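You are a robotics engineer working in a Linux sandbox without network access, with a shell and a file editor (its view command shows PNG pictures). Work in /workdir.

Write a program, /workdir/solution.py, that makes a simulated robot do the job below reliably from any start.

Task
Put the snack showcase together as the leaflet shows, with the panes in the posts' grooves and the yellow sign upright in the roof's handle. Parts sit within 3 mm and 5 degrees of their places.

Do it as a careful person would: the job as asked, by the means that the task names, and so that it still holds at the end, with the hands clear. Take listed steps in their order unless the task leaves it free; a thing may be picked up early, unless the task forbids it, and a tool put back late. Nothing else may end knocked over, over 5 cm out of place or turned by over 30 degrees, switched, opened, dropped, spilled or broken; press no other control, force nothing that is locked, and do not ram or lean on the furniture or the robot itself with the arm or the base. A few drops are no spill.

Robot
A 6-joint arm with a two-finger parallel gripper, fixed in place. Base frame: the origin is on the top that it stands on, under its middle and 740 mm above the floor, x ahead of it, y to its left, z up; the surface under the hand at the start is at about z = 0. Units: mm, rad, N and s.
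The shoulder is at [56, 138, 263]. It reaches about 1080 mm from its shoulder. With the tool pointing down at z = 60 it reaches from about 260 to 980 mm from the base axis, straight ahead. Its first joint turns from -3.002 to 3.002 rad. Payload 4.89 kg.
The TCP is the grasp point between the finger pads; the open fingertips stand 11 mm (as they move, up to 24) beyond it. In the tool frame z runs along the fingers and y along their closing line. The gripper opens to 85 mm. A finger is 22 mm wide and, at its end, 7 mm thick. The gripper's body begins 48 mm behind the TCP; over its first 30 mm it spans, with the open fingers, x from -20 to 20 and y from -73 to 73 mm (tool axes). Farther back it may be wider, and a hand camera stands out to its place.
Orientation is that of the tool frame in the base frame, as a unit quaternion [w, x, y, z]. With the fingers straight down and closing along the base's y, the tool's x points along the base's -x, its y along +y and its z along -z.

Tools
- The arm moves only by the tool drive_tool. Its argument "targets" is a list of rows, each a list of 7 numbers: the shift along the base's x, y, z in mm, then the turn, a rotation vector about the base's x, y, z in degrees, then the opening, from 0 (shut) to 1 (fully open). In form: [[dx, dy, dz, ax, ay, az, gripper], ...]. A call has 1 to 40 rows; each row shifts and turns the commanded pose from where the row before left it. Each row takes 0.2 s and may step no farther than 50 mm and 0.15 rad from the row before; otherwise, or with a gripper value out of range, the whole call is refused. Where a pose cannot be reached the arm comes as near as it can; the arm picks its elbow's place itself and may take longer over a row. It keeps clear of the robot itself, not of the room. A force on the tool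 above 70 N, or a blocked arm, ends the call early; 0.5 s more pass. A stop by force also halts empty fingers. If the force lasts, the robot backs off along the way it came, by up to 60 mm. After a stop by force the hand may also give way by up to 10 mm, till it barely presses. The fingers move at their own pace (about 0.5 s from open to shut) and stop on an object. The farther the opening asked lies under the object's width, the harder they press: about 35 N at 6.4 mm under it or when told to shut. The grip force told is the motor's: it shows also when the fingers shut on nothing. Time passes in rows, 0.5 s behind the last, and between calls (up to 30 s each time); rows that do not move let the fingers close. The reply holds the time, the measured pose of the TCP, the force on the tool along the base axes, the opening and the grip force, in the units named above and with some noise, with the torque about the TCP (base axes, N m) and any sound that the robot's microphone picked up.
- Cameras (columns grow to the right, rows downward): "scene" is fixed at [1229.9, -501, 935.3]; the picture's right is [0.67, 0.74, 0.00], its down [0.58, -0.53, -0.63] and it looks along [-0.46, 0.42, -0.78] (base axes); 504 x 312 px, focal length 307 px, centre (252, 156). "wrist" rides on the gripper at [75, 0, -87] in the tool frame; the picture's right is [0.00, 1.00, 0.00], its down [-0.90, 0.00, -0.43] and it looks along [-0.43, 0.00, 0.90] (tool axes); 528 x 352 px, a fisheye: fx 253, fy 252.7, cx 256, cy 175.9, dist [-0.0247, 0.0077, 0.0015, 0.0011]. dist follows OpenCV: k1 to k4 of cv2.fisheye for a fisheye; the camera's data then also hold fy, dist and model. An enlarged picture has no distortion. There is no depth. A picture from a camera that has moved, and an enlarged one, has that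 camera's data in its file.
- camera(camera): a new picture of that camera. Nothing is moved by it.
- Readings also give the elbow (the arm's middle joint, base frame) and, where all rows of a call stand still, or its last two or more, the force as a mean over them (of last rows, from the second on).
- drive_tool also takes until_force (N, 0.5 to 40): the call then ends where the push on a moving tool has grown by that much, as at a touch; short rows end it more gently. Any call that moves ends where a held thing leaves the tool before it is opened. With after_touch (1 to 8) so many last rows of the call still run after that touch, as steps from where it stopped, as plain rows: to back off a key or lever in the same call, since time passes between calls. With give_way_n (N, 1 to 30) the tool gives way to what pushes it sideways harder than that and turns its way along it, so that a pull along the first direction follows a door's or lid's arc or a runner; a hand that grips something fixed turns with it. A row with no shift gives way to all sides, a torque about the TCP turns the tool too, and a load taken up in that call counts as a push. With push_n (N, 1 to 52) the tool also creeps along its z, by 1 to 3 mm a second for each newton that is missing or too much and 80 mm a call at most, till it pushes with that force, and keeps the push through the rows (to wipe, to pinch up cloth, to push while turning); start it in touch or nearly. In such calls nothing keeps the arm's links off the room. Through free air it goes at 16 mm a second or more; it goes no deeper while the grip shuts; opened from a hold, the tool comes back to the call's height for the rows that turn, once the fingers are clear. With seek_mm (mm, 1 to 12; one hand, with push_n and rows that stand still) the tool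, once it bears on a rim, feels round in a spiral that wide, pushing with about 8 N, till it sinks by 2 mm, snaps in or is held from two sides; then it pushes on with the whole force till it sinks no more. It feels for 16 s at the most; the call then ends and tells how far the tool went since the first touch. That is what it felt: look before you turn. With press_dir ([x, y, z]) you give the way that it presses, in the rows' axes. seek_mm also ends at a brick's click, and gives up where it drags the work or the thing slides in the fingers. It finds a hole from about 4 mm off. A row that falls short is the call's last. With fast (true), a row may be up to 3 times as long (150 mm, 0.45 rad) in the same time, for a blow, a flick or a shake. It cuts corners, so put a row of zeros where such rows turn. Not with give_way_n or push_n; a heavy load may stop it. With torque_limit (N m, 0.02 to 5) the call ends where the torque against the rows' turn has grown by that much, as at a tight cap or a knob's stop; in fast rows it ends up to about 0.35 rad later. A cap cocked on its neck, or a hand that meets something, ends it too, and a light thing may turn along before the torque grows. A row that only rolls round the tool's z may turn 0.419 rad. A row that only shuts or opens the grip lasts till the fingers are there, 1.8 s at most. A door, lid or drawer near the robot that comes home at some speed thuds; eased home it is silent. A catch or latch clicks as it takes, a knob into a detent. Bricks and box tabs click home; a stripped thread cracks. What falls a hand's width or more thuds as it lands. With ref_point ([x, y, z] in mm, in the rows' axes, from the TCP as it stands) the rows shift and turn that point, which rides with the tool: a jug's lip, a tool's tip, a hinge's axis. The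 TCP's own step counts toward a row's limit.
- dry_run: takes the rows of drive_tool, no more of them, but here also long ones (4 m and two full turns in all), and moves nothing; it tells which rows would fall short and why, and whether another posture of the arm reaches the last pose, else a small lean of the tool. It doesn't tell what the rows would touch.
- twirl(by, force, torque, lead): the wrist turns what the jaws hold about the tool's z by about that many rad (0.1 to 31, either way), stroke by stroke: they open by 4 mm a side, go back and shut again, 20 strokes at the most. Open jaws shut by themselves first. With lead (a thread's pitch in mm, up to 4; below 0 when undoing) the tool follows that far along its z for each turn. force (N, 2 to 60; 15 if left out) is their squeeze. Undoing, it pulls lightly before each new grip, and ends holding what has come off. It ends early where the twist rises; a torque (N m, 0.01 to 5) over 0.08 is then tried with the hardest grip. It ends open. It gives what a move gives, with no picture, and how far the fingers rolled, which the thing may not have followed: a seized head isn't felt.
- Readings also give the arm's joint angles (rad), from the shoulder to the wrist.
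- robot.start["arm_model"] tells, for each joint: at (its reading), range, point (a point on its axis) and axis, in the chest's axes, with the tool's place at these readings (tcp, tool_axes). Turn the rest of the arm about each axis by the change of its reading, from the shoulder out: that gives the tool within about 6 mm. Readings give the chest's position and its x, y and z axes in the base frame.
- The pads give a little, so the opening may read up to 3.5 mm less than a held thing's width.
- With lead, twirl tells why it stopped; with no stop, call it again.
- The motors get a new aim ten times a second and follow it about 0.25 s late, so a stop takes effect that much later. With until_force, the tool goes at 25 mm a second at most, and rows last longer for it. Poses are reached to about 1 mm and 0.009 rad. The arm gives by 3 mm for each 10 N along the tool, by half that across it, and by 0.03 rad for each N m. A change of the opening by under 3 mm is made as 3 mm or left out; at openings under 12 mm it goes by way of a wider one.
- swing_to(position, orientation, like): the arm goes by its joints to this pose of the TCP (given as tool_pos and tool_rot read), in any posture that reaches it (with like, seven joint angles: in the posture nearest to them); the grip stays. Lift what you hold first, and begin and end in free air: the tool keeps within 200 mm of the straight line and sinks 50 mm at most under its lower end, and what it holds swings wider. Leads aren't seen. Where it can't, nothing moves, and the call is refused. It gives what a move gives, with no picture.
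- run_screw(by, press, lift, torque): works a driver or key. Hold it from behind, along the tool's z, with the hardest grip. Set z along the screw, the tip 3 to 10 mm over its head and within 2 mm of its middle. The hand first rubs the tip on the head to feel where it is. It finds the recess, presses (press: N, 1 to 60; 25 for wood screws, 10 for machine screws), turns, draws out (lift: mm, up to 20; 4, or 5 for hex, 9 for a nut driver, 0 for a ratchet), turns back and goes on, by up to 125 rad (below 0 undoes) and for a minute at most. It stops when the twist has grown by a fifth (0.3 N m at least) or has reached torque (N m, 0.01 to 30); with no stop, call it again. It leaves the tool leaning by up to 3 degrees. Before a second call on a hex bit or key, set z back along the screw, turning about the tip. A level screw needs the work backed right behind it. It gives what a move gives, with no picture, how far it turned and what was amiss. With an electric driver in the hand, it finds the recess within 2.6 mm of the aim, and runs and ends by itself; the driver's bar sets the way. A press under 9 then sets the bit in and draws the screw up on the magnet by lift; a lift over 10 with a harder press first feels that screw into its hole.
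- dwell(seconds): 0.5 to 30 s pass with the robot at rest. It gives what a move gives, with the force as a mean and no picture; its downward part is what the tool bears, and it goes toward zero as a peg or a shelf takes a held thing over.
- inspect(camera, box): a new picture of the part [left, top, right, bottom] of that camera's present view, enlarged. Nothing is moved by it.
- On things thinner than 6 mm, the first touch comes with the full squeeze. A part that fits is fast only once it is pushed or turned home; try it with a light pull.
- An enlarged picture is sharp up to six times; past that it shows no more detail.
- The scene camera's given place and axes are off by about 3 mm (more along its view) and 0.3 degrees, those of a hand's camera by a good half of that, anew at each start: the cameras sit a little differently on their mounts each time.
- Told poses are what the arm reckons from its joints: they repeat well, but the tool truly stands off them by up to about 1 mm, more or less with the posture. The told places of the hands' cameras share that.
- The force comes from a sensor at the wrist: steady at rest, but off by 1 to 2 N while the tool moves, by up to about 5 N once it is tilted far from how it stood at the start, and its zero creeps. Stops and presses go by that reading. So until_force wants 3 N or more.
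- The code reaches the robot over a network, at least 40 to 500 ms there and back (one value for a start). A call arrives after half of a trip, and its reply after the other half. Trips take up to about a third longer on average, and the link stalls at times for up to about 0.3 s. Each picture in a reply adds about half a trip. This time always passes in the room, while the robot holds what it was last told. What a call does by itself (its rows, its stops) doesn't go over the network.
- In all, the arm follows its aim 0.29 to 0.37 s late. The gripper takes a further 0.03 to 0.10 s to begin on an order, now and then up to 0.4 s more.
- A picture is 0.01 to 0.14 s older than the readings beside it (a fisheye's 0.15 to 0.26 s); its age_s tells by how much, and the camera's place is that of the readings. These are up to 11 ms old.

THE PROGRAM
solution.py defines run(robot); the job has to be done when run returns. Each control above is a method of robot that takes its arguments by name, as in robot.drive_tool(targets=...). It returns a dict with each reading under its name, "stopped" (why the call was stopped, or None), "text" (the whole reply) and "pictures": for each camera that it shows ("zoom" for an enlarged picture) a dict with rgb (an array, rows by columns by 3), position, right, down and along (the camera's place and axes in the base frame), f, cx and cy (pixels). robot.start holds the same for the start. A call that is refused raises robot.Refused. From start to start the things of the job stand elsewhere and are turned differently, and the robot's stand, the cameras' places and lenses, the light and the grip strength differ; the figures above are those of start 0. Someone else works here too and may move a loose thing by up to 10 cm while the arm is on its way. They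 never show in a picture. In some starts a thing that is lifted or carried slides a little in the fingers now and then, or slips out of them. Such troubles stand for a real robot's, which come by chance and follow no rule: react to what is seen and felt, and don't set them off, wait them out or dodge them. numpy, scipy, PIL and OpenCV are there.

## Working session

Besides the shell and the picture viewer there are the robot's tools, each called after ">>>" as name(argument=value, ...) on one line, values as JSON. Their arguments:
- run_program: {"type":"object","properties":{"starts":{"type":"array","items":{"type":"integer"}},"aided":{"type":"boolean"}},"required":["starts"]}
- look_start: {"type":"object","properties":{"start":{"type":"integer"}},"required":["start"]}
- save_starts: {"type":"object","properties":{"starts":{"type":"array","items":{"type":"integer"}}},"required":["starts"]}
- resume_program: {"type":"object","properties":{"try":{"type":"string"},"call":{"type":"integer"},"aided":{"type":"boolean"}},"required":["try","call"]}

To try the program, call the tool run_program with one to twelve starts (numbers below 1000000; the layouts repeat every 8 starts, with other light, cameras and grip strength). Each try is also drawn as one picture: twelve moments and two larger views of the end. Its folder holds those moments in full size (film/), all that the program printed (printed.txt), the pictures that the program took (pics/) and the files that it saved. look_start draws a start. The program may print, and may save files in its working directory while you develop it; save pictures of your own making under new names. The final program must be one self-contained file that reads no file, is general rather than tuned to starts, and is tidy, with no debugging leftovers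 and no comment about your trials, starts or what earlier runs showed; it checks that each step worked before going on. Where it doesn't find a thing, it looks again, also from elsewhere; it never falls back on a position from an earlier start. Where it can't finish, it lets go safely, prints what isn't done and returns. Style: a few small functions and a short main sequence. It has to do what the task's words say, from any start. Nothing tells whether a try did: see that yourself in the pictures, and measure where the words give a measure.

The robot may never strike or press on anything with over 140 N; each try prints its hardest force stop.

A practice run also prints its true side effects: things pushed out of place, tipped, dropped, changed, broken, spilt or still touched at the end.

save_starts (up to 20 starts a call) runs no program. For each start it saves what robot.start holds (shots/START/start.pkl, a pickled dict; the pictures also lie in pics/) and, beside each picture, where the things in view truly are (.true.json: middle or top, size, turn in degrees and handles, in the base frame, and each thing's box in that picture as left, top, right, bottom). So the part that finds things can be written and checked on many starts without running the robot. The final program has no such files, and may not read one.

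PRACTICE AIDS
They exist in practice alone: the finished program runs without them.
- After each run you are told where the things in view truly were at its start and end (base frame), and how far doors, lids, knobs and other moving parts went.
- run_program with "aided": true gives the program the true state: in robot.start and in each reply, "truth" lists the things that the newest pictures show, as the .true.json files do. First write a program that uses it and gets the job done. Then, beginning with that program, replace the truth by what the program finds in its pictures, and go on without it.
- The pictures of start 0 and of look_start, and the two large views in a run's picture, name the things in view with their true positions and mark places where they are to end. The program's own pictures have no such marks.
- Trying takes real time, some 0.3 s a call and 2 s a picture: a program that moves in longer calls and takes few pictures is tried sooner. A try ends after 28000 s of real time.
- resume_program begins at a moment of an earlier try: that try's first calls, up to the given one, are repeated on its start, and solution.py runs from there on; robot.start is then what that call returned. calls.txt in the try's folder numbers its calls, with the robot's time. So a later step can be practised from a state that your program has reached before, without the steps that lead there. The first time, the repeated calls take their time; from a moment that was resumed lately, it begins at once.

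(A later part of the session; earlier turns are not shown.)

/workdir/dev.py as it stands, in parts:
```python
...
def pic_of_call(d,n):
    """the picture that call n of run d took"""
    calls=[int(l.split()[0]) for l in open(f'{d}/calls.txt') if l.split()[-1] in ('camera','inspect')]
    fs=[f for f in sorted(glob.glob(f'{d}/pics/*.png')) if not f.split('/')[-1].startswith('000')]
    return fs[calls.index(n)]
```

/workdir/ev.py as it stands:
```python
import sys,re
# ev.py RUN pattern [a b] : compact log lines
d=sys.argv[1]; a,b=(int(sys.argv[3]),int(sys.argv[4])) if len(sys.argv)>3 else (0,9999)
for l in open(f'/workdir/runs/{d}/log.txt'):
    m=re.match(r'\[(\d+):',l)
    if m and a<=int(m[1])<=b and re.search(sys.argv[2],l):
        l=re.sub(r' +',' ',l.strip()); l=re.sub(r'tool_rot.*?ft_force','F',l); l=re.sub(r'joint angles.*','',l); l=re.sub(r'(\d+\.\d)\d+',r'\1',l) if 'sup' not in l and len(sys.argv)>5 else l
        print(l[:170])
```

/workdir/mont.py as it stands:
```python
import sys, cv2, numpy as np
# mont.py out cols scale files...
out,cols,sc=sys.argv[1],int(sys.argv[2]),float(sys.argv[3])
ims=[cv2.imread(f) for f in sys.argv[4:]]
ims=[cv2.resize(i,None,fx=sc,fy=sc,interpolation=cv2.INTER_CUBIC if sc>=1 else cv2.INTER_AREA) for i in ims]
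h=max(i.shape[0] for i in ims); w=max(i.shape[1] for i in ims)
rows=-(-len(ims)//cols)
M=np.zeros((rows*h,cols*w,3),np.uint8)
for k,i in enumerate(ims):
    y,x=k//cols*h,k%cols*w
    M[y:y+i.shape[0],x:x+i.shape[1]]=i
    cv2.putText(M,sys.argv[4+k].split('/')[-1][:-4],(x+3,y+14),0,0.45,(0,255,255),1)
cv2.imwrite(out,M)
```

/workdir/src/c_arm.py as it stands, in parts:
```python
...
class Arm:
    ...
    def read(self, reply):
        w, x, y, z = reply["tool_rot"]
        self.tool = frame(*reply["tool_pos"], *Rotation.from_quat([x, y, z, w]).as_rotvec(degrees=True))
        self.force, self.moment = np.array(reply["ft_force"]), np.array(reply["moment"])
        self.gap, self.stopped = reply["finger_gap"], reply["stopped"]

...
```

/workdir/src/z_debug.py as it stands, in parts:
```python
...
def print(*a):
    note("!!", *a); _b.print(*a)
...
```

>>> run_program(starts=[60,61,62,63,64,65,66,67])

```text
start 60: the program ran to its end; ended at 761 s after 396 calls; force stops 0; side effects: none; picture: runs/027_start60/film.png
truly, at the start (base frame, mm): showcase base middle [592.0, -176.0, 29.0], turned -9.0 degrees; water pan middle [298.0, -34.0, 14.0], turned -6.0 degrees; snack tray middle [816.0, -262.0, 10.0], turned -5.0 degrees; snack tray middle [915.0, -306.0, 10.0], turned 1.0 degrees; snack tray middle [1040.0, -283.0, 10.0], turned 22.0 degrees; corner post middle [576.0, 28.0, 84.0], turned -3.0 degrees; corner post middle [636.0, 25.0, 84.0], turned -3.0 degrees; corner post middle [696.0, 21.0, 84.0], turned -3.0 degrees; corner post middle [756.0, 18.0, 84.0], turned -3.0 degrees; short pane middle [917.0, -45.0, 70.0], turned -19.0 degrees; short pane middle [927.0, -14.0, 70.0], turned -19.0 degrees; long pane middle [938.0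, 18.0, 70.0], turned -19.0 degrees; long pane middle [948.0, 49.0, 70.0], turned -19.0 degrees; showcase roof middle [254.0, -238.0, 20.0], turned 6.0 degrees; snack sign middle [906.0, -78.0, 36.0], turned -19.0 degrees; post block middle [666.0, 23.0, 12.0], turned -3.0 degrees
truly, at the end (base frame, mm): showcase base middle [592.0, -176.0, 29.0], turned -9.0 degrees; snack tray middle [593.0, -176.0, 62.0], turned -9.0 degrees; snack tray middle [514.0, -164.0, 62.0], turned -9.0 degrees; snack tray middle [671.0, -188.0, 62.0], turned -9.0 degrees; corner post middle [733.0, -117.0, 102.0], turned -9.0 degrees; corner post middle [452.0, -236.0, 102.0], turned -9.0 degrees; corner post middle [709.0, -275.0, 102.0], turned -9.0 degrees; short pane middle [721.0, -195.0, 116.0], turned 81.0 degrees; long pane middle [581.0, -255.0, 116.0], turned -9.0 degrees; showcase roof middle [592.0, -176.0, 192.0], turned -9.0 degrees; snack sign middle [593.0, -176.0, 228.0], turned -9.0 degrees; post block middle [666.0, 23.0, 12.0], turned -3.0 degrees
the showcase is together

start 61: the program ran to its end; ended at 900 s after 450 calls; force stops 0; side effects: none; picture: runs/027_start61/film.png
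truly, at the start (base frame, mm): showcase base middle [605.0, -151.0, 29.0], turned 4.0 degrees; water pan middle [283.0, -17.0, 14.0], turned 0.0 degrees; snack tray middle [822.0, -222.0, 10.0], turned -9.0 degrees; snack tray middle [926.0, -222.0, 10.0], turned 1.0 degrees; snack tray middle [1054.0, -192.0, 10.0], turned -1.0 degrees; corner post middle [450.0, 43.0, 84.0], turned -12.0 degrees; corner post middle [508.0, 30.0, 84.0], turned -12.0 degrees; corner post middle [567.0, 18.0, 84.0], turned -12.0 degrees; corner post middle [626.0, 6.0, 84.0], turned -12.0 degrees; short pane middle [937.0, -17.0, 70.0], turned 14.0 degrees; short pane middle [929.0, 15.0, 70.0], turned 14.0 degrees; long pane middle [921.0, 47.0, 70.0], turned 14.0 degrees; long pane middle [914.0, 79.0, 70.0], turned 14.0 degrees; showcase roof middle [243.0, -205.0, 20.0], turned 4.0 degrees; snack sign middle [945.0, -51.0, 36.0], turned 14.0 degrees; post block middle [538.0, 24.0, 12.0], turned -12.0 degrees
truly, at the end (base frame, mm): showcase base middle [605.0, -151.0, 29.0], turned 4.0 degrees; snack tray middle [606.0, -151.0, 62.0], turned 4.0 degrees; snack tray middle [527.0, -157.0, 62.0], turned 4.0 degrees; snack tray middle [686.0, -145.0, 62.0], turned 4.0 degrees; corner post middle [470.0, -81.0, 102.0], turned 5.0 degrees; corner post middle [482.0, -240.0, 102.0], turned 4.0 degrees; corner post middle [741.0, -221.0, 102.0], turned 4.0 degrees; short pane middle [476.0, -160.0, 116.0], turned 94.0 degrees; long pane middle [612.0, -230.0, 116.0], turned 4.0 degrees; showcase roof middle [606.0, -151.0, 192.0], turned 4.0 degrees; snack sign middle [606.0, -151.0, 228.0], turned 4.0 degrees; post block middle [538.0, 24.0, 12.0], turned -12.0 degrees
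water pan: it slipped out of the fingers
sign: it does not go home
the showcase is together

start 62: the program ran to its end; ended at 892 s after 508 calls; force stops 0; side effects: none; picture: runs/027_start62/film.png
truly, at the start (base frame, mm): showcase base middle [604.0, -165.0, 29.0], turned 4.0 degrees; water pan middle [295.0, -12.0, 14.0], turned 19.0 degrees; snack tray middle [819.0, -289.0, 10.0], turned 6.0 degrees; snack tray middle [927.0, -295.0, 10.0], turned -6.0 degrees; snack tray middle [1055.0, -252.0, 10.0], turned -13.0 degrees; corner post middle [446.0, -16.0, 84.0], turned 7.0 degrees; corner post middle [506.0, -9.0, 84.0], turned 7.0 degrees; corner post middle [565.0, -2.0, 84.0], turned 7.0 degrees; corner post middle [625.0, 5.0, 84.0], turned 7.0 degrees; short pane middle [860.0, -37.0, 70.0], turned -25.0 degrees; short pane middle [874.0, -7.0, 70.0], turned -25.0 degrees; long pane middle [888.0, 23.0, 70.0], turned -25.0 degrees; long pane middle [901.0, 53.0, 70.0], turned -25.0 degrees; showcase roof middle [283.0, -220.0, 20.0], turned 0.0 degrees; snack sign middle [846.0, -69.0, 36.0], turned -25.0 degrees
truly, at the end (base frame, mm): showcase base middle [604.0, -165.0, 29.0], turned 4.0 degrees; corner post middle [728.0, -76.0, 102.0], turned 4.0 degrees; corner post middle [480.0, -254.0, 102.0], turned 4.0 degrees; corner post middle [740.0, -235.0, 102.0], turned 4.0 degrees; short pane middle [734.0, -155.0, 116.0], turned 94.0 degrees; long pane middle [611.0, -244.0, 116.0], turned 4.0 degrees; showcase roof middle [584.0, -166.0, 197.0], turned 4.0 degrees; snack sign middle [586.0, -166.0, 233.0], turned 4.0 degrees; post block middle [535.0, -5.0, 12.0], turned 7.0 degrees
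water pan: it slipped out of the fingers
roof: it does not go home
the showcase is together

start 63: the program ran to its end; ended at 720 s after 419 calls; force stops 0; side effects: none; picture: runs/027_start63/film.png
truly, at the start (base frame, mm): showcase base middle [596.0, -165.0, 29.0], turned -9.0 degrees; water pan middle [247.0, -17.0, 14.0], turned -21.0 degrees; snack tray middle [822.0, -174.0, 10.0], turned -2.0 degrees; snack tray middle [920.0, -222.0, 10.0], turned 6.0 degrees; snack tray middle [1079.0, -201.0, 10.0], turned 12.0 degrees; corner post middle [522.0, 20.0, 84.0], turned 8.0 degrees; corner post middle [582.0, 28.0, 84.0], turned 8.0 degrees; corner post middle [641.0, 36.0, 84.0], turned 8.0 degrees; corner post middle [701.0, 45.0, 84.0], turned 8.0 degrees; short pane middle [913.0, 29.0, 70.0], turned 35.0 degrees; short pane middle [894.0, 56.0, 70.0], turned 35.0 degrees; long pane middle [875.0, 83.0, 70.0], turned 35.0 degrees; long pane middle [856.0, 110.0, 70.0], turned 35.0 degrees; showcase roof middle [266.0, -212.0, 20.0], turned 1.0 degrees; snack sign middle [933.0, 0.0, 36.0], turned 35.0 degrees
truly, at the end (base frame, mm): showcase base middle [596.0, -165.0, 29.0], turned -9.0 degrees; snack tray middle [675.0, -178.0, 62.0], turned -9.0 degrees; corner post middle [737.0, -107.0, 102.0], turned -9.0 degrees; corner post middle [711.0, -265.0, 102.0], turned -9.0 degrees; short pane middle [724.0, -185.0, 116.0], turned 81.0 degrees; showcase roof middle [596.0, -165.0, 192.0], turned -9.0 degrees; snack sign middle [596.0, -165.0, 228.0], turned -9.0 degrees; post block middle [612.0, 31.0, 12.0], turned 8.0 degrees
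the showcase is together

start 64: the program ran to its end; ended at 832 s after 508 calls; force stops 1, the hardest at 95 N; side effects: none; picture: runs/027_start64/film.png
truly, at the start (base frame, mm): showcase base middle [602.0, -119.0, 29.0], turned -2.0 degrees; water pan middle [397.0, 60.0, 14.0], turned 1.0 degrees; snack tray middle [831.0, -202.0, 10.0], turned 0.0 degrees; snack tray middle [925.0, -163.0, 10.0], turned 3.0 degrees; snack tray middle [1075.0, -170.0, 10.0], turned -12.0 degrees; corner post middle [606.0, 34.0, 84.0], turned -1.0 degrees; corner post middle [666.0, 33.0, 84.0], turned -1.0 degrees; corner post middle [726.0, 31.0, 84.0], turned -1.0 degrees; corner post middle [786.0, 30.0, 84.0], turned -1.0 degrees; short pane middle [939.0, 37.0, 70.0], turned -26.0 degrees; short pane middle [953.0, 67.0, 70.0], turned -26.0 degrees; long pane middle [968.0, 96.0, 70.0], turned -26.0 degrees; long pane middle [982.0, 126.0, 70.0], turned -26.0 degrees; showcase roof middle [271.0, -141.0, 20.0], turned -6.0 degrees; snack sign middle [923.0, 6.0, 36.0], turned -26.0 degrees; post block middle [696.0, 32.0, 12.0], turned -1.0 degrees
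truly, at the end (base frame, mm): showcase base middle [602.0, -120.0, 29.0], turned -2.0 degrees; water pan middle [602.0, -119.0, 36.0], turned -2.0 degrees; snack tray middle [602.0, -120.0, 62.0], turned -2.0 degrees; snack tray middle [523.0, -116.0, 62.0], turned -2.0 degrees; snack tray middle [692.0, -120.0, 62.0], turned -4.0 degrees; corner post middle [474.0, -35.0, 102.0], turned -2.0 degrees; corner post middle [735.0, -46.0, 102.0], turned -2.0 degrees; corner post middle [467.0, -195.0, 102.0], turned -2.0 degrees; corner post middle [729.0, -206.0, 102.0], turned -3.0 degrees; short pane middle [470.0, -114.0, 116.0], turned 87.0 degrees; short pane middle [732.0, -127.0, 116.0], turned 88.0 degrees; long pane middle [605.0, -40.0, 116.0], turned -2.0 degrees; long pane middle [599.0, -129.0, 74.0], turned -4.0 degrees; showcase roof middle [271.0, -141.0, 20.0], turned -6.0 degrees; snack sign middle [924.0, 7.0, 36.0], turned -26.0 degrees; post block middle [696.0, 32.0, 12.0], turned -1.0 degrees
tray: it slipped out of the fingers
long pane: it has missed a groove
long pane: it has missed a groove
long pane: it has missed a groove
long pane: it has missed a groove
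long pane: no long pane is to be seen
long pane: the arm did not get there (stopped in row 2: the force on the tool passed its limit at 95 N (the readings are from after the stop); the commanded pose is now the measured one)
no long pane is to be seen; not done: long pane, roof, sign

start 65: the program ran to its end; ended at 802 s after 455 calls; force stops 0; side effects: none; picture: runs/027_start65/film.png
truly, at the start (base frame, mm): showcase base middle [599.0, -116.0, 29.0], turned 2.0 degrees; water pan middle [268.0, -2.0, 14.0], turned 15.0 degrees; snack tray middle [811.0, -232.0, 10.0], turned 6.0 degrees; snack tray middle [917.0, -243.0, 10.0], turned -5.0 degrees; snack tray middle [1079.0, -191.0, 10.0], turned 19.0 degrees; corner post middle [475.0, 49.0, 84.0], turned 1.0 degrees; corner post middle [535.0, 50.0, 84.0], turned 1.0 degrees; corner post middle [595.0, 51.0, 84.0], turned 1.0 degrees; corner post middle [655.0, 53.0, 84.0], turned 1.0 degrees; short pane middle [890.0, -72.0, 70.0], turned -3.0 degrees; short pane middle [892.0, -39.0, 70.0], turned -3.0 degrees; long pane middle [894.0, -6.0, 70.0], turned -3.0 degrees; long pane middle [896.0, 27.0, 70.0], turned -3.0 degrees; showcase roof middle [261.0, -189.0, 20.0], turned 2.0 degrees; snack sign middle [888.0, -107.0, 36.0], turned -3.0 degrees; post block middle [565.0, 51.0, 12.0], turned 1.0 degrees
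truly, at the end (base frame, mm): showcase base middle [599.0, -116.0, 29.0], turned 2.0 degrees; snack tray middle [599.0, -116.0, 62.0], turned 2.0 degrees; snack tray middle [520.0, -118.0, 62.0], turned 2.0 degrees; snack tray middle [678.0, -114.0, 62.0], turned 1.0 degrees; corner post middle [727.0, -32.0, 102.0], turned 2.0 degrees; corner post middle [472.0, -200.0, 102.0], turned 2.0 degrees; corner post middle [731.0, -192.0, 102.0], turned 1.0 degrees; short pane middle [729.0, -112.0, 116.0], turned 92.0 degrees; long pane middle [602.0, -195.0, 116.0], turned 2.0 degrees; showcase roof middle [598.0, -116.0, 192.0], turned 2.0 degrees; snack sign middle [599.0, -116.0, 228.0], turned 2.0 degrees; post block middle [565.0, 51.0, 12.0], turned 1.0 degrees
tray: it slipped out of the fingers
the showcase is together

start 66: the program ran to its end; ended at 1023 s after 540 calls; force stops 0; side effects: none; picture: runs/027_start66/film.png
truly, at the start (base frame, mm): showcase base middle [600.0, -129.0, 29.0], turned 9.0 degrees; water pan middle [262.0, -13.0, 14.0], turned 1.0 degrees; snack tray middle [827.0, -242.0, 10.0], turned 0.0 degrees; snack tray middle [931.0, -235.0, 10.0], turned 1.0 degrees; snack tray middle [1066.0, -224.0, 10.0], turned -11.0 degrees; corner post middle [541.0, 53.0, 84.0], turned -4.0 degrees; corner post middle [601.0, 49.0, 84.0], turned -4.0 degrees; corner post middle [661.0, 45.0, 84.0], turned -4.0 degrees; corner post middle [721.0, 42.0, 84.0], turned -4.0 degrees; short pane middle [958.0, -55.0, 70.0], turned -9.0 degrees; short pane middle [963.0, -22.0, 70.0], turned -9.0 degrees; long pane middle [968.0, 11.0, 70.0], turned -9.0 degrees; long pane middle [973.0, 43.0, 70.0], turned -9.0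 degrees; showcase roof middle [271.0, -184.0, 20.0], turned 2.0 degrees; snack sign middle [953.0, -89.0, 36.0], turned -9.0 degrees
truly, at the end (base frame, mm): showcase base middle [600.0, -129.0, 29.0], turned 9.0 degrees; snack tray middle [601.0, -128.0, 62.0], turned 9.0 degrees; snack tray middle [523.0, -141.0, 62.0], turned 9.0 degrees; snack tray middle [679.0, -116.0, 62.0], turned 9.0 degrees; corner post middle [715.0, -29.0, 102.0], turned 9.0 degrees; corner post middle [484.0, -229.0, 102.0], turned 9.0 degrees; corner post middle [741.0, -188.0, 102.0], turned 9.0 degrees; short pane middle [471.0, -150.0, 116.0], turned 99.0 degrees; short pane middle [728.0, -108.0, 116.0], turned 99.0 degrees; long pane middle [587.0, -50.0, 116.0], turned 9.0 degrees; long pane middle [613.0, -209.0, 116.0], turned 9.0 degrees; showcase roof middle [582.0, -132.0, 197.0], turned 9.0 degrees; snack sign middle [954.0, -88.0, 36.0], turned -8.0 degrees; post block middle [631.0, 47.0, 12.0], turned -4.0 degrees
the roof does not go in; not done: roof, sign

start 67: the program ran to its end; ended at 803 s after 393 calls; force stops 0; side effects: none; picture: runs/027_start67/film.png
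truly, at the start (base frame, mm): showcase base middle [613.0, -68.0, 29.0], turned 0.0 degrees; water pan middle [319.0, 50.0, 14.0], turned 6.0 degrees; snack tray middle [816.0, -170.0, 10.0], turned 1.0 degrees; snack tray middle [916.0, -184.0, 10.0], turned -4.0 degrees; snack tray middle [1031.0, -201.0, 10.0], turned -8.0 degrees; corner post middle [578.0, 91.0, 84.0], turned 1.0 degrees; corner post middle [638.0, 93.0, 84.0], turned 1.0 degrees; corner post middle [698.0, 94.0, 84.0], turned 1.0 degrees; corner post middle [758.0, 95.0, 84.0], turned 1.0 degrees; short pane middle [943.0, 21.0, 70.0], turned -31.0 degrees; short pane middle [959.0, 49.0, 70.0], turned -31.0 degrees; long pane middle [976.0, 78.0, 70.0], turned -31.0 degrees; long pane middle [993.0, 106.0, 70.0], turned -31.0 degrees; showcase roof middle [254.0, -162.0, 20.0], turned 0.0 degrees; snack sign middle [925.0, -9.0, 36.0], turned -31.0 degrees; leaflet middle [242.0, 261.0, 133.0], turned 9.0 degrees
truly, at the end (base frame, mm): showcase base middle [613.0, -68.0, 29.0], turned 0.0 degrees; snack tray middle [613.0, -67.0, 62.0], turned -1.0 degrees; snack tray middle [691.0, -68.0, 62.0], turned 180.0 degrees; corner post middle [743.0, 12.0, 102.0], turned -1.0 degrees; corner post middle [482.0, -147.0, 102.0], turned 0.0 degrees; corner post middle [742.0, -148.0, 102.0], turned 0.0 degrees; short pane middle [743.0, -68.0, 116.0], turned 90.0 degrees; long pane middle [612.0, 12.0, 116.0], turned 0.0 degrees; long pane middle [613.0, -147.0, 116.0], turned 0.0 degrees; showcase roof middle [612.0, -67.0, 192.0], turned 0.0 degrees; snack sign middle [613.0, -67.0, 228.0], turned 0.0 degrees
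the showcase is together
```

```bash
cd /workdir; python3 ev.py 027_start62 'roof|follow|!!|short  |rebase|n=8|reply' 380 510| cut -c1-150; echo; python3 ev.py 027_start66 'roof|follow|!!|rebase|n=8|reply' 330 430 | cut -c1-150
```

```text
[382:698] lower roof True [ 0.49 -0.06 4.11 0.22 0.13 0.02] [-0.4 -1.1 -2.4] [ 0.16 -0.07 -0.06]
[391:710] fit64 n=8 [ 585.83 -164.71 189.54] 4.41 d [ 0.68 0.87 4.54 -0.2 -2.32 0.21] sup 0.80
[391:710] see roof [ 0.68 0.87 4.54 -0.2 -2.32 0.21] 0.8
[391:710] grasp roof [ 585.83 -164.71 189.54 -0.12 -2.32 4.42] [ 4. 0. 29. -0. -160. -0.]
[394:714] fit65 n=8 [ 585.78 -164.77 189.57] 4.47 d [-0.06 -0.06 0.03 0.09 0.04 0.05] sup 0.95
[398:722] grab roof 22.0 [-0.4 -1.3 0.4]
[401:725] fit66 n=8 [ 589.68 -164.87 253.49] 4.57 d [ 0.12 0.08 0.21 -0.13 0.28 -0.07] sup 0.99
[401:725] hold roof [ 0.12 0.08 0.21 -0.13 0.28 -0.07] 0.99
[407:736] lower roof True [-0.46 -0.47 4.34 0.13 -0.06 0.35] [-0.1 -0.7 -1.7] [ 0.1 -0.01 0. ]
[416:748] fit67 n=8 [ 584.47 -165.69 189.55] 4.56 d [-0.74 -0.01 4.55 0.07 -2.33 0.34] sup 0.79
[416:748] see roof [-0.74 -0.01 4.55 0.07 -2.33 0.34] 0.79
[416:748] grasp roof [ 584.47 -165.69 189.55 0.16 -2.32 4.56] [ 4. 0. 29. -0. -160. -0.]
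[419:752] fit68 n=8 [ 584.28 -165.77 189.68] 4.57 d [-0.19 -0.06 0.14 -0.1 0.02 0.02] sup 0.95
[423:759] grab roof 22.0 [-0.8 -1.6 1. ]
[426:762] fit69 n=8 [ 587.97 -165.24 254.71] 4.09 d [ 0.27 0.06 0.21 -0.15 0.11 0.09] sup 0.99
[426:762] hold roof [ 0.27 0.06 0.21 -0.15 0.11 0.09] 0.99
[429:768] lower roof True [ 0.71 0.19 4.27 -0.33 0. -0.2 ] [-0.6 -1.1 -1.7] [ 0.16 -0.14 -0.05]
[438:780] fit70 n=8 [ 584.81 -164.81 189.5 ] 3.98 d [-0.34 0.85 4.5 -0.04 -2.29 -0.23] sup 0.81
[438:780] see roof [-0.34 0.85 4.5 -0.04 -2.29 -0.23] 0.81
[438:780] grasp roof [ 584.81 -164.81 189.5 0.05 -2.29 3.98] [ 4. 0. 29. -0. -160. -0.]
[441:785] fit71 n=8 [ 584.61 -164.86 189.85] 4.04 d [-0.19 -0.04 0.35 -0.03 0.03 0.06] sup 0.95
[446:794] grab roof 22.0 [-0.7 -0.5 0.7]
[449:797] fit72 n=8 [ 589.06 -164.62 254.33] 4.57 d [ 0.29 0.07 0.21 -0.19 0.2 -0.03] sup 0.97
[449:797] hold roof [ 0.29 0.07 0.21 -0.19 0.2 -0.03] 0.97
[455:807] lower roof True [ 0.63 0.26 4.2 -0.02 -0.47 -0.03] [-0.2 -1.2 -2.4] [ 0.2 -0.1 -0.03]
[464:820] fit73 n=8 [ 585.01 -164.9 189.58] 4.18 d [-0.15 0.74 4.58 0.11 -2.33 -0.04] sup 0.78
[464:820] see roof [-0.15 0.74 4.58 0.11 -2.33 -0.04] 0.78
[464:820] grasp roof [ 585.01 -164.9 189.58 0.19 -2.33 4.17] [ 4. 0. 29. -0. -160. -0.]
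[467:824] fit74 n=8 [ 584.96 -164.69 189.77] 4.18 d [-0.03 0.21 0.2 -0.12 0.06 0.01] sup 0.95
[471:832] grab roof 22.0 [-0.1 -0.7 0.6]
[474:834] fit75 n=8 [ 588.02 -165.45 254.18] 4.06 d [ 0.3 0.07 0.16 0.05 0.11 -0.04] sup 0.99
[474:834] hold roof [ 0.3 0.07 0.16 0.05 0.11 -0.04] 0.99
[478:842] lower roof True [-0.03 -0.47 4.26 -0.07 -0.02 0.27] [-0.1 -0.7 -2.4] [ 0.12 -0.05 0. ]
[487:854] fit76 n=8 [ 584.49 -165.21 189.34] 4.34 d [-0.69 0.47 4.34 -0.17 -2.38 0.13] sup 0.84
[487:854] see roof [-0.69 0.47 4.34 -0.17 -2.38 0.13] 0.84
[507:890] !! the showcase is together

[356:706] follow [-18.61 0.01 0. 0. 0. 0.05] 0.76
[360:713] fit59 n=8 [ 272.02 -183.02 13.46] 2.15 d [-0.94 1.02 0.46 -0.13 0.04 0.15] sup 0.86
[360:713] grasp roof [ 272.02 -183.02 13. 0. 0. 2.15] [ 4. 0. 29. -0. -160. -0.]
[363:718] fit60 n=8 [ 271.9 -183.17 13.57] 2.09 d [-0.13 -0.15 0.57 0.01 -0.03 -0.05] sup 0.95
[366:724] grab roof 22.0 [-0.1 -0.6 0.3]
[370:740] fit61 n=8 [ 586.4 -130.78 254.48] 9.51 d [ 0.26 0.03 0.25 0. 0.11 -0.19] sup 0.93
[370:740] hold roof [ 0.26 0.03 0.25 0. 0.11 -0.19] 0.93
[376:752] lower roof True [ 0.07 -0.08 4.44 0.31 -0.2 0.22] [-0.6 -0.4 -3.5] [ 0.07 -0.1 0.02]
[385:765] fit62 n=8 [ 581.42 -131.37 190.17] 9.58 d [-0.12 0.09 5.17 0.43 -2.3 0.22] sup 0.82
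[385:765] see roof [-0.12 0.09 5.17 0.43 -2.3 0.22] 0.82
[385:765] grasp roof [ 581.42 -131.37 190.17 0.62 -2.26 9.57] [ 4. 0. 29. -0. -160. -0.]
[388:770] fit63 n=8 [ 581.3 -131.43 189.6 ] 9.46 d [-0.15 -0.04 -0.56 -0.26 -0.04 -0.11] sup 0.91
[392:778] grab roof 22.0 [-0.1 -1.4 0.1]
[395:781] fit64 n=8 [ 586.63 -130.91 253. ] 10.06 d [-0.11 0. 0.41 0.06 0.23 -0.25] sup 0.93
[395:781] hold roof [-0.11 0. 0.41 0.06 0.23 -0.25] 0.93
[403:796] lower roof True [ 0.44 0.08 4.48 -0.05 -0.07 -0.23] [-1.1 -0.7 -2.5] [0.08 0.01 0.02]
[412:809] fit65 n=8 [ 582.17 -130.74 189.76] 8.89 d [ 0.73 0.59 4.76 -0.05 -2.31 -0.46] sup 0.79
[412:809] see roof [ 0.73 0.59 4.76 -0.05 -2.31 -0.46] 0.79
[412:809] grasp roof [ 582.17 -130.74 189.76 0.14 -2.31 8.89] [ 4. 0. 29. -0. -160. -0.]
[415:814] fit66 n=8 [ 581.96 -131.16 189.97] 8.82 d [-0.27 -0.38 0.21 0.14 -0.01 -0.08] sup 0.93
[418:821] grab roof 22.0 [ 0.1 -1.2 1.5]
[421:824] fit67 n=8 [ 585.89 -130.31 254.01] 9.45 d [ 0.31 0.02 0.27 -0.41 0.25 -0.21] sup 0.93
[421:824] hold roof [ 0.31 0.02 0.27 -0.41 0.25 -0.21] 0.93
[428:837] lower roof True [ 0.7 -0.66 4.62 0.01 -0.41 0.22] [-0.3 -1.1 -1.8] [ 0.13 -0.1 0.02]
```

```bash
cd /workdir && for s in 60 61 62 63 64 65 66 67; do python3 ev.py 027_start$s 'follow' | sed "s/^/$s /"; done; python3 ev.py 027_start66 'fit' 354 356;  python3 ev.py 027_start62 'fit' 350 366 | head -3; python3 mont.py tmp/m.png 2 1.0 runs/027_start66/fit058.jpg runs/026_start59/fit001.jpg
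```

```text
60 [345:663] follow [ 0.14 -0.08 0. 0. 0. -0. ] 1.0
61 [40:78] follow [0.32 0.09 0. 0. 0. 0. ] 1.0
61 [391:785] follow [ 0.21 -0.16 0. 0. 0. -0.01] 1.0
62 [45:79] follow [ 0.1 -0.13 0. 0. 0. -0.02] 1.0
62 [350:640] follow [-19.29 -0.45 0. 0. 0. 0.03] 0.75
63 [364:625] follow [-0.32 0.31 0. 0. 0. 0. ] 0.99
64 [95:143] follow [-0.14 -0.03 0. 0. 0. -0.02] 0.98
65 [97:154] follow [0.39 0.05 0. 0. 0. 0.03] 1.0
65 [400:706] follow [ 0.01 -0.1 0. 0. 0. -0.03] 1.0
66 [356:706] follow [-18.61 0.01 0. 0. 0. 0.05] 0.76
67 [339:692] follow [ 0.27 -0.12 0. 0. 0. -0.02] 1.0
[354:703] fit57 n=2 [ 612.97 -208.2 178.87] 9.34 d [ 0. -0.82 -0.13 -0.63 -0.01 0.04] sup 0.98
[356:706] fit58 n=24 [ 581.55 -131.44 51.86] 9.35 d [-18.61 0.01 -0.14 0.11 -0.06 0.05] sup 0.76
[350:640] fit58 n=24 [ 585.21 -165.63 51.7 ] 4.21 d [-19.29 -0.45 -0.3 0.08 -0.07 0.03] sup 0.75
[354:647] fit59 n=8 [ 284.12 -218.74 13.14] -0.32 d [-0.82 -1.77 0.14 -0.16 -0.02 1.68] sup 1.00
[357:652] fit60 n=8 [ 283.36 -218.73 13.34] -0.36 d [-0.76 0. 0.34 -0.02 -0.08 -0.04] sup 0.95
```

View /workdir/tmp/m.png

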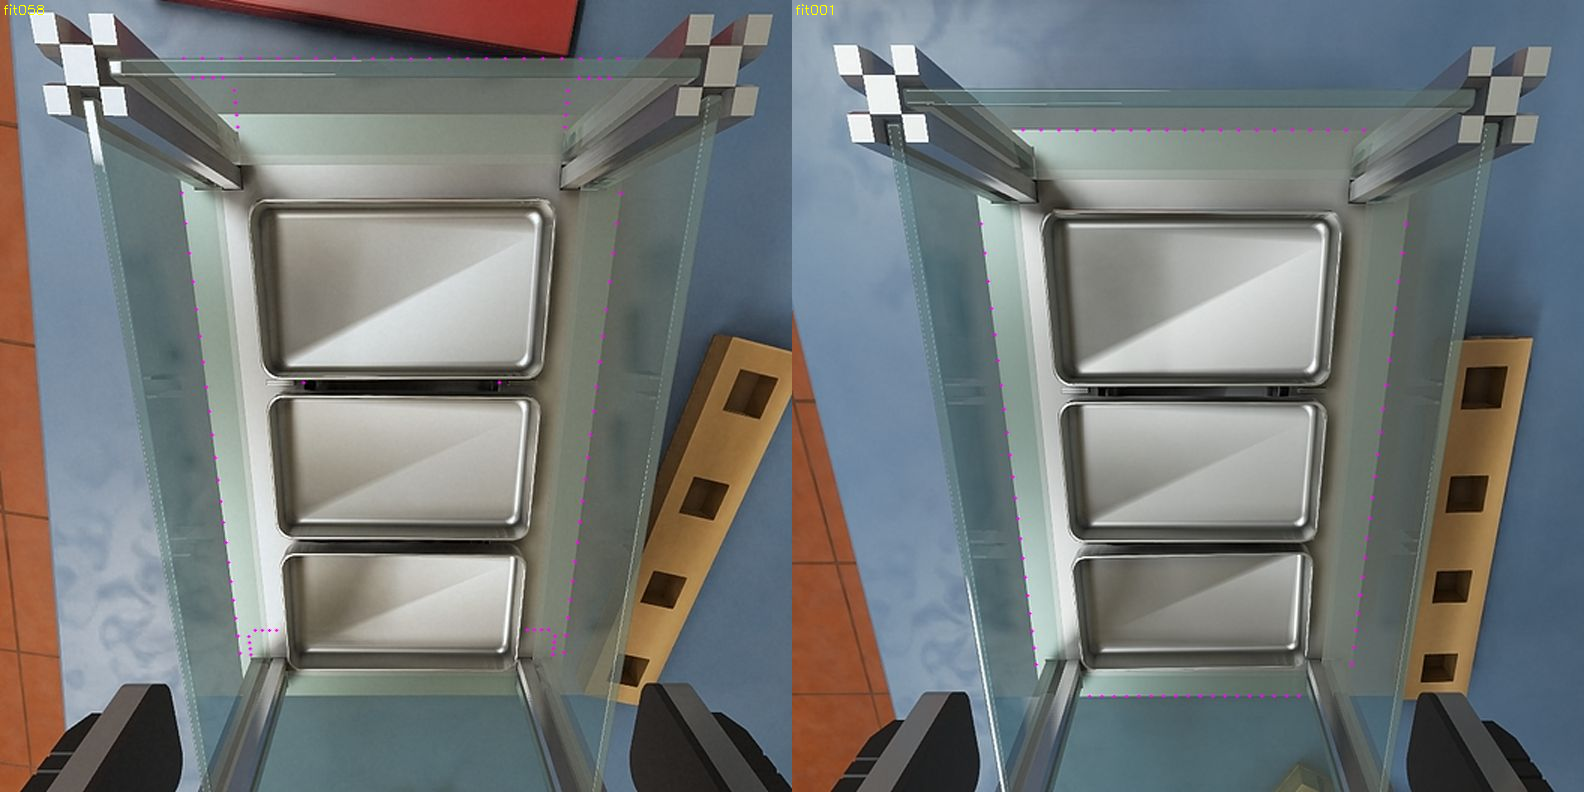

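```bash
cd /workdir && python3 ev.py 027_start64 'see (tray|long|short)|lower (tray|long|short)|touch|!!|reply|grab long|hunt| at ' 85 510 | cut -c1-140; python3 ev.py 027_start64 ' base ' 330 510
```

```text
[88:136] reply: t: 136.1 | tool_pos: [659.4, -195.5, 119.8] | F: [0.4, 0.1, 0.3] | moment: [-0.02, 0.09, -0.01] | finger_gap: 0.0 | gripper_
[88:136] !! tray: it slipped out of the fingers
[88:136] at [ 659.4 -195.5 119.8] gap 0.0 F [0.4 0.1 0.3] stopped in row 12: the held thing left the tool; the commanded pose is now the mea
[101:150] see tray [7.88 1.31 5.29 2.32 3.68 0.88] 0.38
[113:167] hunt tray [ 602.71 -118.21 72.04 -0.33 0.26 -2.49] 0.97 0.85
[113:167] hunt tray [ 605.58 -117.31 59.76 10.54 0.99 -1.55] 0.78 0.58
[113:167] hunt tray [ 604.71 -116.23 47.28 0.03 -0.73 -2.48] 0.73 0.45
[119:178] hunt tray [ 541.08 -123.68 20.07 33.86 2.81 -3.86] 0.56 0.53
[119:178] hunt tray [ 539.06 -109.18 20.15 -31.38 -1.45 -3.52] 0.57 0.52
[119:178] hunt tray [ 536.64 -133.55 41.37 1.38 -5.08 -2.33] 0.55 0.56
[119:178] hunt tray [542. -98.45 28.89 -13.07 22.16 -3.92] 0.56 0.5
[119:178] hunt tray [538.36 -95.91 54.67 2.34 -32.32 -2.95] 0.58 0.56
[119:178] hunt tray [538.33 -95.42 39.52 -10.32 -26.22 0.19] 0.5 0.47
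[125:188] hunt tray [538.61 -96.15 40.67 -4.64 -4.33 -2.53] 0.51 0.54
[125:188] hunt tray [536.23 -83.77 60.63 -6.15 -1.42 -3.18] 0.49 0.41
[125:188] hunt tray [539.34 -83.86 45.2 7.18 -1.69 -2.51] 0.47 0.49
[125:188] hunt tray [540.18 -94.81 52.42 0.87 14.79 -2.33] 0.56 0.57
[125:188] hunt tray [541.2 -97.25 63.21 14.1 -0.96 -4.03] 0.39 0.5
[125:188] hunt tray [ 539.82 -101.37 20.25 -23.88 -18.41 1.51] 0.54 0.48
[131:199] hunt tray [ 671.22 -140. 50.44 1.46 25.78 -2.13] 0.59 0.55
[131:199] hunt tray [ 666.14 -134.33 20.01 25.08 -0.12 -2.71] 0.53 0.41
[131:199] hunt tray [ 668.1 -140.32 43.65 3.98 12.29 -0.57] 0.6 0.4
[131:199] hunt tray [ 670.49 -153.61 50.79 4.12 27.05 -1.78] 0.56 0.52
[131:199] hunt tray [ 666.89 -153.89 59.17 2.32 28.82 -1.43] 0.5 0.45
[131:199] hunt tray [ 667.62 -141.1 30.27 -6.15 -1. -2.88] 0.52 0.39
[137:210] hunt tray [ 670.23 -101.05 44.86 -1.04 16.81 -2.65] 0.62 0.48
[137:210] hunt tray [ 666.7 -107.83 15.08 -28.37 -13.61 -2.12] 0.51 0.46
[137:210] hunt tray [ 671.59 -101.82 37.04 -9.23 18.11 -5.74] 0.62 0.52
[137:210] hunt tray [669.93 -88.84 55.32 -0.8 29.76 -2.99] 0.52 0.33
[137:210] hunt tray [ 669.34 -100.96 55.69 0.83 29.81 -2.29] 0.63 0.4
[137:210] hunt tray [674.59 -95.1 72.14 2.52 -0.45 -2.51] 0.51 0.36
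[149:233] hunt tray [ 602.79 -118.34 72.26 -0.55 0.53 -2.49] 0.96 0.85
[149:233] hunt tray [ 604.11 -117.43 60. 10.64 2.17 -3.22] 0.78 0.4
[149:233] hunt tray [ 604.8 -116.67 45.89 -0.12 3.38 -2.6 ] 0.7 0.45
[155:244] hunt tray [ 671.55 -137.81 49.25 0.88 25.47 -2.26] 0.6 0.62
[155:244] hunt tray [ 670.27 -136.4 38.79 12.42 17.28 1.21] 0.61 0.52
[155:244] hunt tray [ 671.2 -154.77 62.26 8.84 1.18 -3.21] 0.45 0.36
[155:244] hunt tray [ 667.62 -134.23 19.33 24.85 2.67 -3.28] 0.55 0.47
[155:244] hunt tray [ 670.69 -153.36 49.62 3.2 25.53 -1.25] 0.54 0.53
[155:244] hunt tray [ 669.63 -141.14 56.72 -0.79 25.09 -2.66] 0.59 0.47
[161:256] hunt tray [ 782.88 -155.46 42.22 0.23 51.82 -2.86] 0.83 0.95
[173:282] lower tray True [ 0.26 -0.06 -0.09 -0.3 0.13 -0.08] [ 0.2 -0.1 0.6] [0.07 0.11 0.04]
[182:293] see tray [ 0.4 -0.15 0.24 1.06 -0.28 0.17] 0.92
[214:360] lower tray True [ 0.67 0.25 0.74 0.1 0.18 -0.05] [ 0.7 -1.1 -0.4] [0.14 0.08 0.07]
[223:372] see tray [-0.07 0.42 0.97 0.67 0.53 -0.29] 0.96
[328:522] see short pane [-0. 4.85 -0.09 -2.19 -0. 0. ] 0.94
[345:563] lower short pane True [-0.19 0.05 -0.2 -0.09 0.01 0.04] [ 0.3 -0.2 1.3] [-0.01 0.03 0.02]
[350:570] see short pane [-0. 0.54 -0. -0.24 -0. 0. ] 0.96
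[354:577] see short pane [-0. -2.88 -0.03 1.3 -0. 0. ] 0.98
[370:616] lower short pane True [-0.69 -0.31 8.37 -0.11 0.14 0.12] [-0.7 -0.4 1. ] [-0.1 -0.09 0. ]
[375:622] see short pane [ 0. 0.14 -0. -0.06 -0. 0. ] 0.96
[379:629] see long pane [-0. 4.16 -0.07 -1.88 -0. 0. ] 1.0
[384:638] grab long pane 4.0 [ 1.2 -1.2 2.7]
[395:666] lower long pane True [ 0.32 -0.22 -0.25 0.42 -0.19 0.16] [ 0.6 -1.6 0.3] [ 0.14 -0.03 0.11]
[400:673] see long pane [-0. 0.78 -0. -0.35 0. -0. ] 1.0
[404:678] see long pane [-0. 5.9 -0.14 -2.66 0. -0. ] 1.0
[409:687] grab long pane 4.0 [ 0.8 -1.7 0.9]
[419:705] side touch -13.57 [ 1.7 -0.4 2.4]
[420:708] rock touch [-12.41 0.67 122.15 -0.17 -0.27 0.2 ]
[420:708] !! long pane: it has missed a groove
[420:708] at [ 586.9 -197.7 286.2] gap 4.0 F [ 0.4 -0.4 -1.9] stopped in row 12: the force on the tool changed by as much as was asked; the 
[432:726] rock touch [ 5.2 0.01 110.96 0.21 -0.01 -0.09]
[432:726] !! long pane: it has missed a groove
[432:726] at [ 604.4 -199. 275. ] gap 4.0 F [ 0.8 -0.9 -1.4] stopped in row 15: the force on the tool changed by as much as was asked; the c
[443:744] rock touch [ 8.25 -0.4 105.46 0.32 0.1 -0.08]
[443:744] !! long pane: it has missed a groove
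[443:744] at [ 607.4 -199.5 269.5] gap 4.0 F [ 0.7 -0.5 -2.1] stopped in row 16: the force on the tool changed by as much as was asked; the 
[453:761] rock touch [ 9.38 0.21 101.96 0.07 0.32 0. ]
[453:761] !! long pane: it has missed a groove
[453:761] at [ 608.5 -199. 266. ] gap 4.0 F [ 1.4 -1.1 -1.7] stopped in row 16: the force on the tool changed by as much as was asked; the c
[463:780] lower long pane True [13.16 -0.42 78.46 0.06 0.1 0.12] [ 3.5 -0.6 1.4] [0.03 0.24 0.04]
[472:790] see long pane [ 0. -9.02 -0.32 4.07 0. 0. ] 0.17
[478:797] see long pane [ 0. 4.1 -0.07 -1.85 -0. -0. ] 0.25
[478:797] !! long pane: no long pane is to be seen
[478:797] at [974.35 152.75 221.83] gap 84.8 F [ 0.5 -1.1 -0.1] None
[487:807] see long pane [ 0. -5.79 -0.13 2.61 0. 0. ] 0.8
[490:811] reply: t: 811.4 | tool_pos: [593.1, -203.9, 233.9] | F: [2.8, 1.3, 5.5] | moment: [0.08, 0.09, -0.14] | finger_gap: 20.3 | gripper
[490:811] !! long pane: the arm did not get there (stopped in row 2: the force on the tool passed its limit at 95 N (the readings are from a
[490:811] at [ 593.1 -203.9 233.9] gap 20.3 F [2.8 1.3 5.5] stopped in row 2: the force on the tool passed its limit at 95 N (the readings a
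[501:821] see long pane [-0. -9.14 -0.33 4.13 0. -0. ] 0.17
[507:828] see long pane [-0. 3.91 -0.06 -1.76 -0. 0. ] 0.27
[507:828] !! no long pane is to be seen; not done: long pane, roof, sign
[336:538] base [ 0.29 -0.69 0.04 0. 0. -0.16] 0.98
[362:593] base [ 0.51 -0.19 0.42 0. 0. -0.01] 1.0
[387:645] base [-0.74 -0.09 -0.01 -0. -0. -0.12] 1.0
[412:694] base [ 0.17 0.18 0.01 -0. 0. 0.08] 1.0
[425:711] base [-0.41 0.29 -0.01 0. -0. -0.1 ] 1.0
[437:729] base [ 0.38 0.73 0.03 0. -0. -0.01] 1.0
[448:747] base [-0.61 0.36 -0.02 -0. 0. -0.03] 0.97
[458:764] base [ 0.07 0.51 0.01 0. -0. -0.04] 1.0
```

```bash
cd /workdir && python3 ev.py 027_start64 '.' 400 412 | cut -c1-150; cat > tmp/t.py <<'EOF'
exec(open('dev.py').read())
import os
d='runs/027_start64'
print([l.strip() for l in open(d+'/calls.txt') if 404<=int(l.split()[0])<=422])
os.system('python3 mont.py tmp/m.png 3 1.2 '+' '.join(pic_of_call(d,n) for n in (387,412,421,433,454,422)))
EOF
python3 tmp/t.py
```

```text
[400:673] fit104 n=2 [605.93 -38.21 178.77] -2.49 d [-0. 0.78 -0.23 -1.19 0.03 -0.07] sup 1.00
[400:673] see long pane [-0. 0.78 -0. -0.35 0. -0. ] 1.0
[402:676] fit105 n=14 [952.44 65.41 26.29] -26.43 d [ 0.01 0.15 0.29 -0.02 -0.02 -0.06] sup 0.95
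[404:678] fit106 n=2 [984.44 129.8 132.78] -26.36 d [-0. 5.9 -0.22 -1.24 -0.04 0.07] sup 1.00
[404:678] see long pane [-0. 5.9 -0.14 -2.66 0. -0. ] 1.0
[404:678] grasp long pane [984.44 129.8 132.86 -2.61 0.61 -26.42] [ 0. 0. -15. 0. 165. 0.]
[409:687] grab long pane 4.0 [ 0.8 -1.7 0.9]
[410:689] carry 0.0
[412:694] base [ 0.17 0.18 0.01 -0. 0. 0.08] 1.0
['404 678.0 s inspect', '405 679.7 s drive_tool', '406 681.8 s drive_tool', '407 683.2 s drive_tool', '408 686.1 s drive_tool', '409 687.3 s drive_tool', '410 688.6 s drive_tool', '411 694.3 s drive_tool', '412 694.4 s camera', '413 696.2 s drive_tool', '414 697.6 s drive_tool', '415 699.0 s drive_tool', '416 700.4 s drive_tool', '417 701.8 s drive_tool', '418 703.2 s drive_tool', '419 705.3 s drive_tool', '420 708.2 s drive_tool', '421 708.2 s camera', '422 708.3 s camera']
```

View /workdir/tmp/m.png

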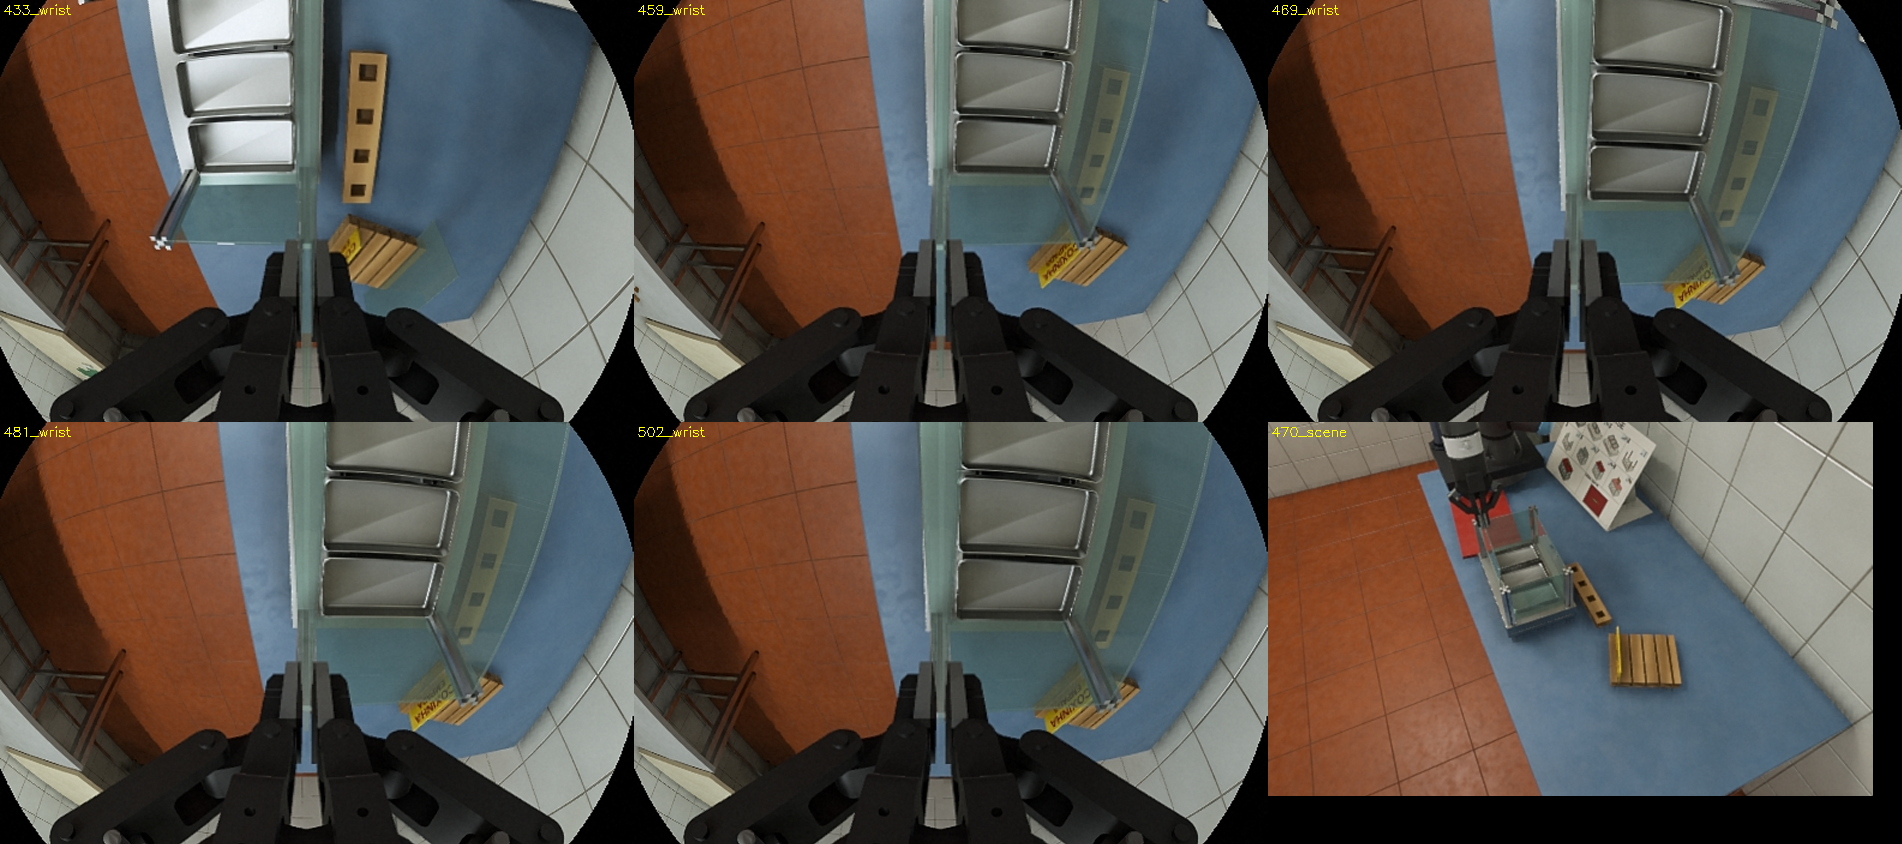

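```bash
cd /workdir && cat > tmp/t.py <<'EOF'
exec(open('dev.py').read())
d='runs/027_start64'
out=[]
for n in (422,434,445,455):
    im=cv2.imread(pic_of_call(d,n))[50:190,160:290]
    out.append(cv2.resize(im,None,fx=3.5,fy=3.5,interpolation=cv2.INTER_CUBIC))
row2=[]
for n in (412,421,433,444,454):
    im=cv2.imread(pic_of_call(d,n))[150:352,226:286]
    row2.append(cv2.resize(im,(364,490),interpolation=cv2.INTER_CUBIC))
cv2.imwrite('tmp/m.png',np.vstack([np.hstack(out),np.hstack(row2)]))
EOF
python3 tmp/t.py
```

```text
(no output)
```

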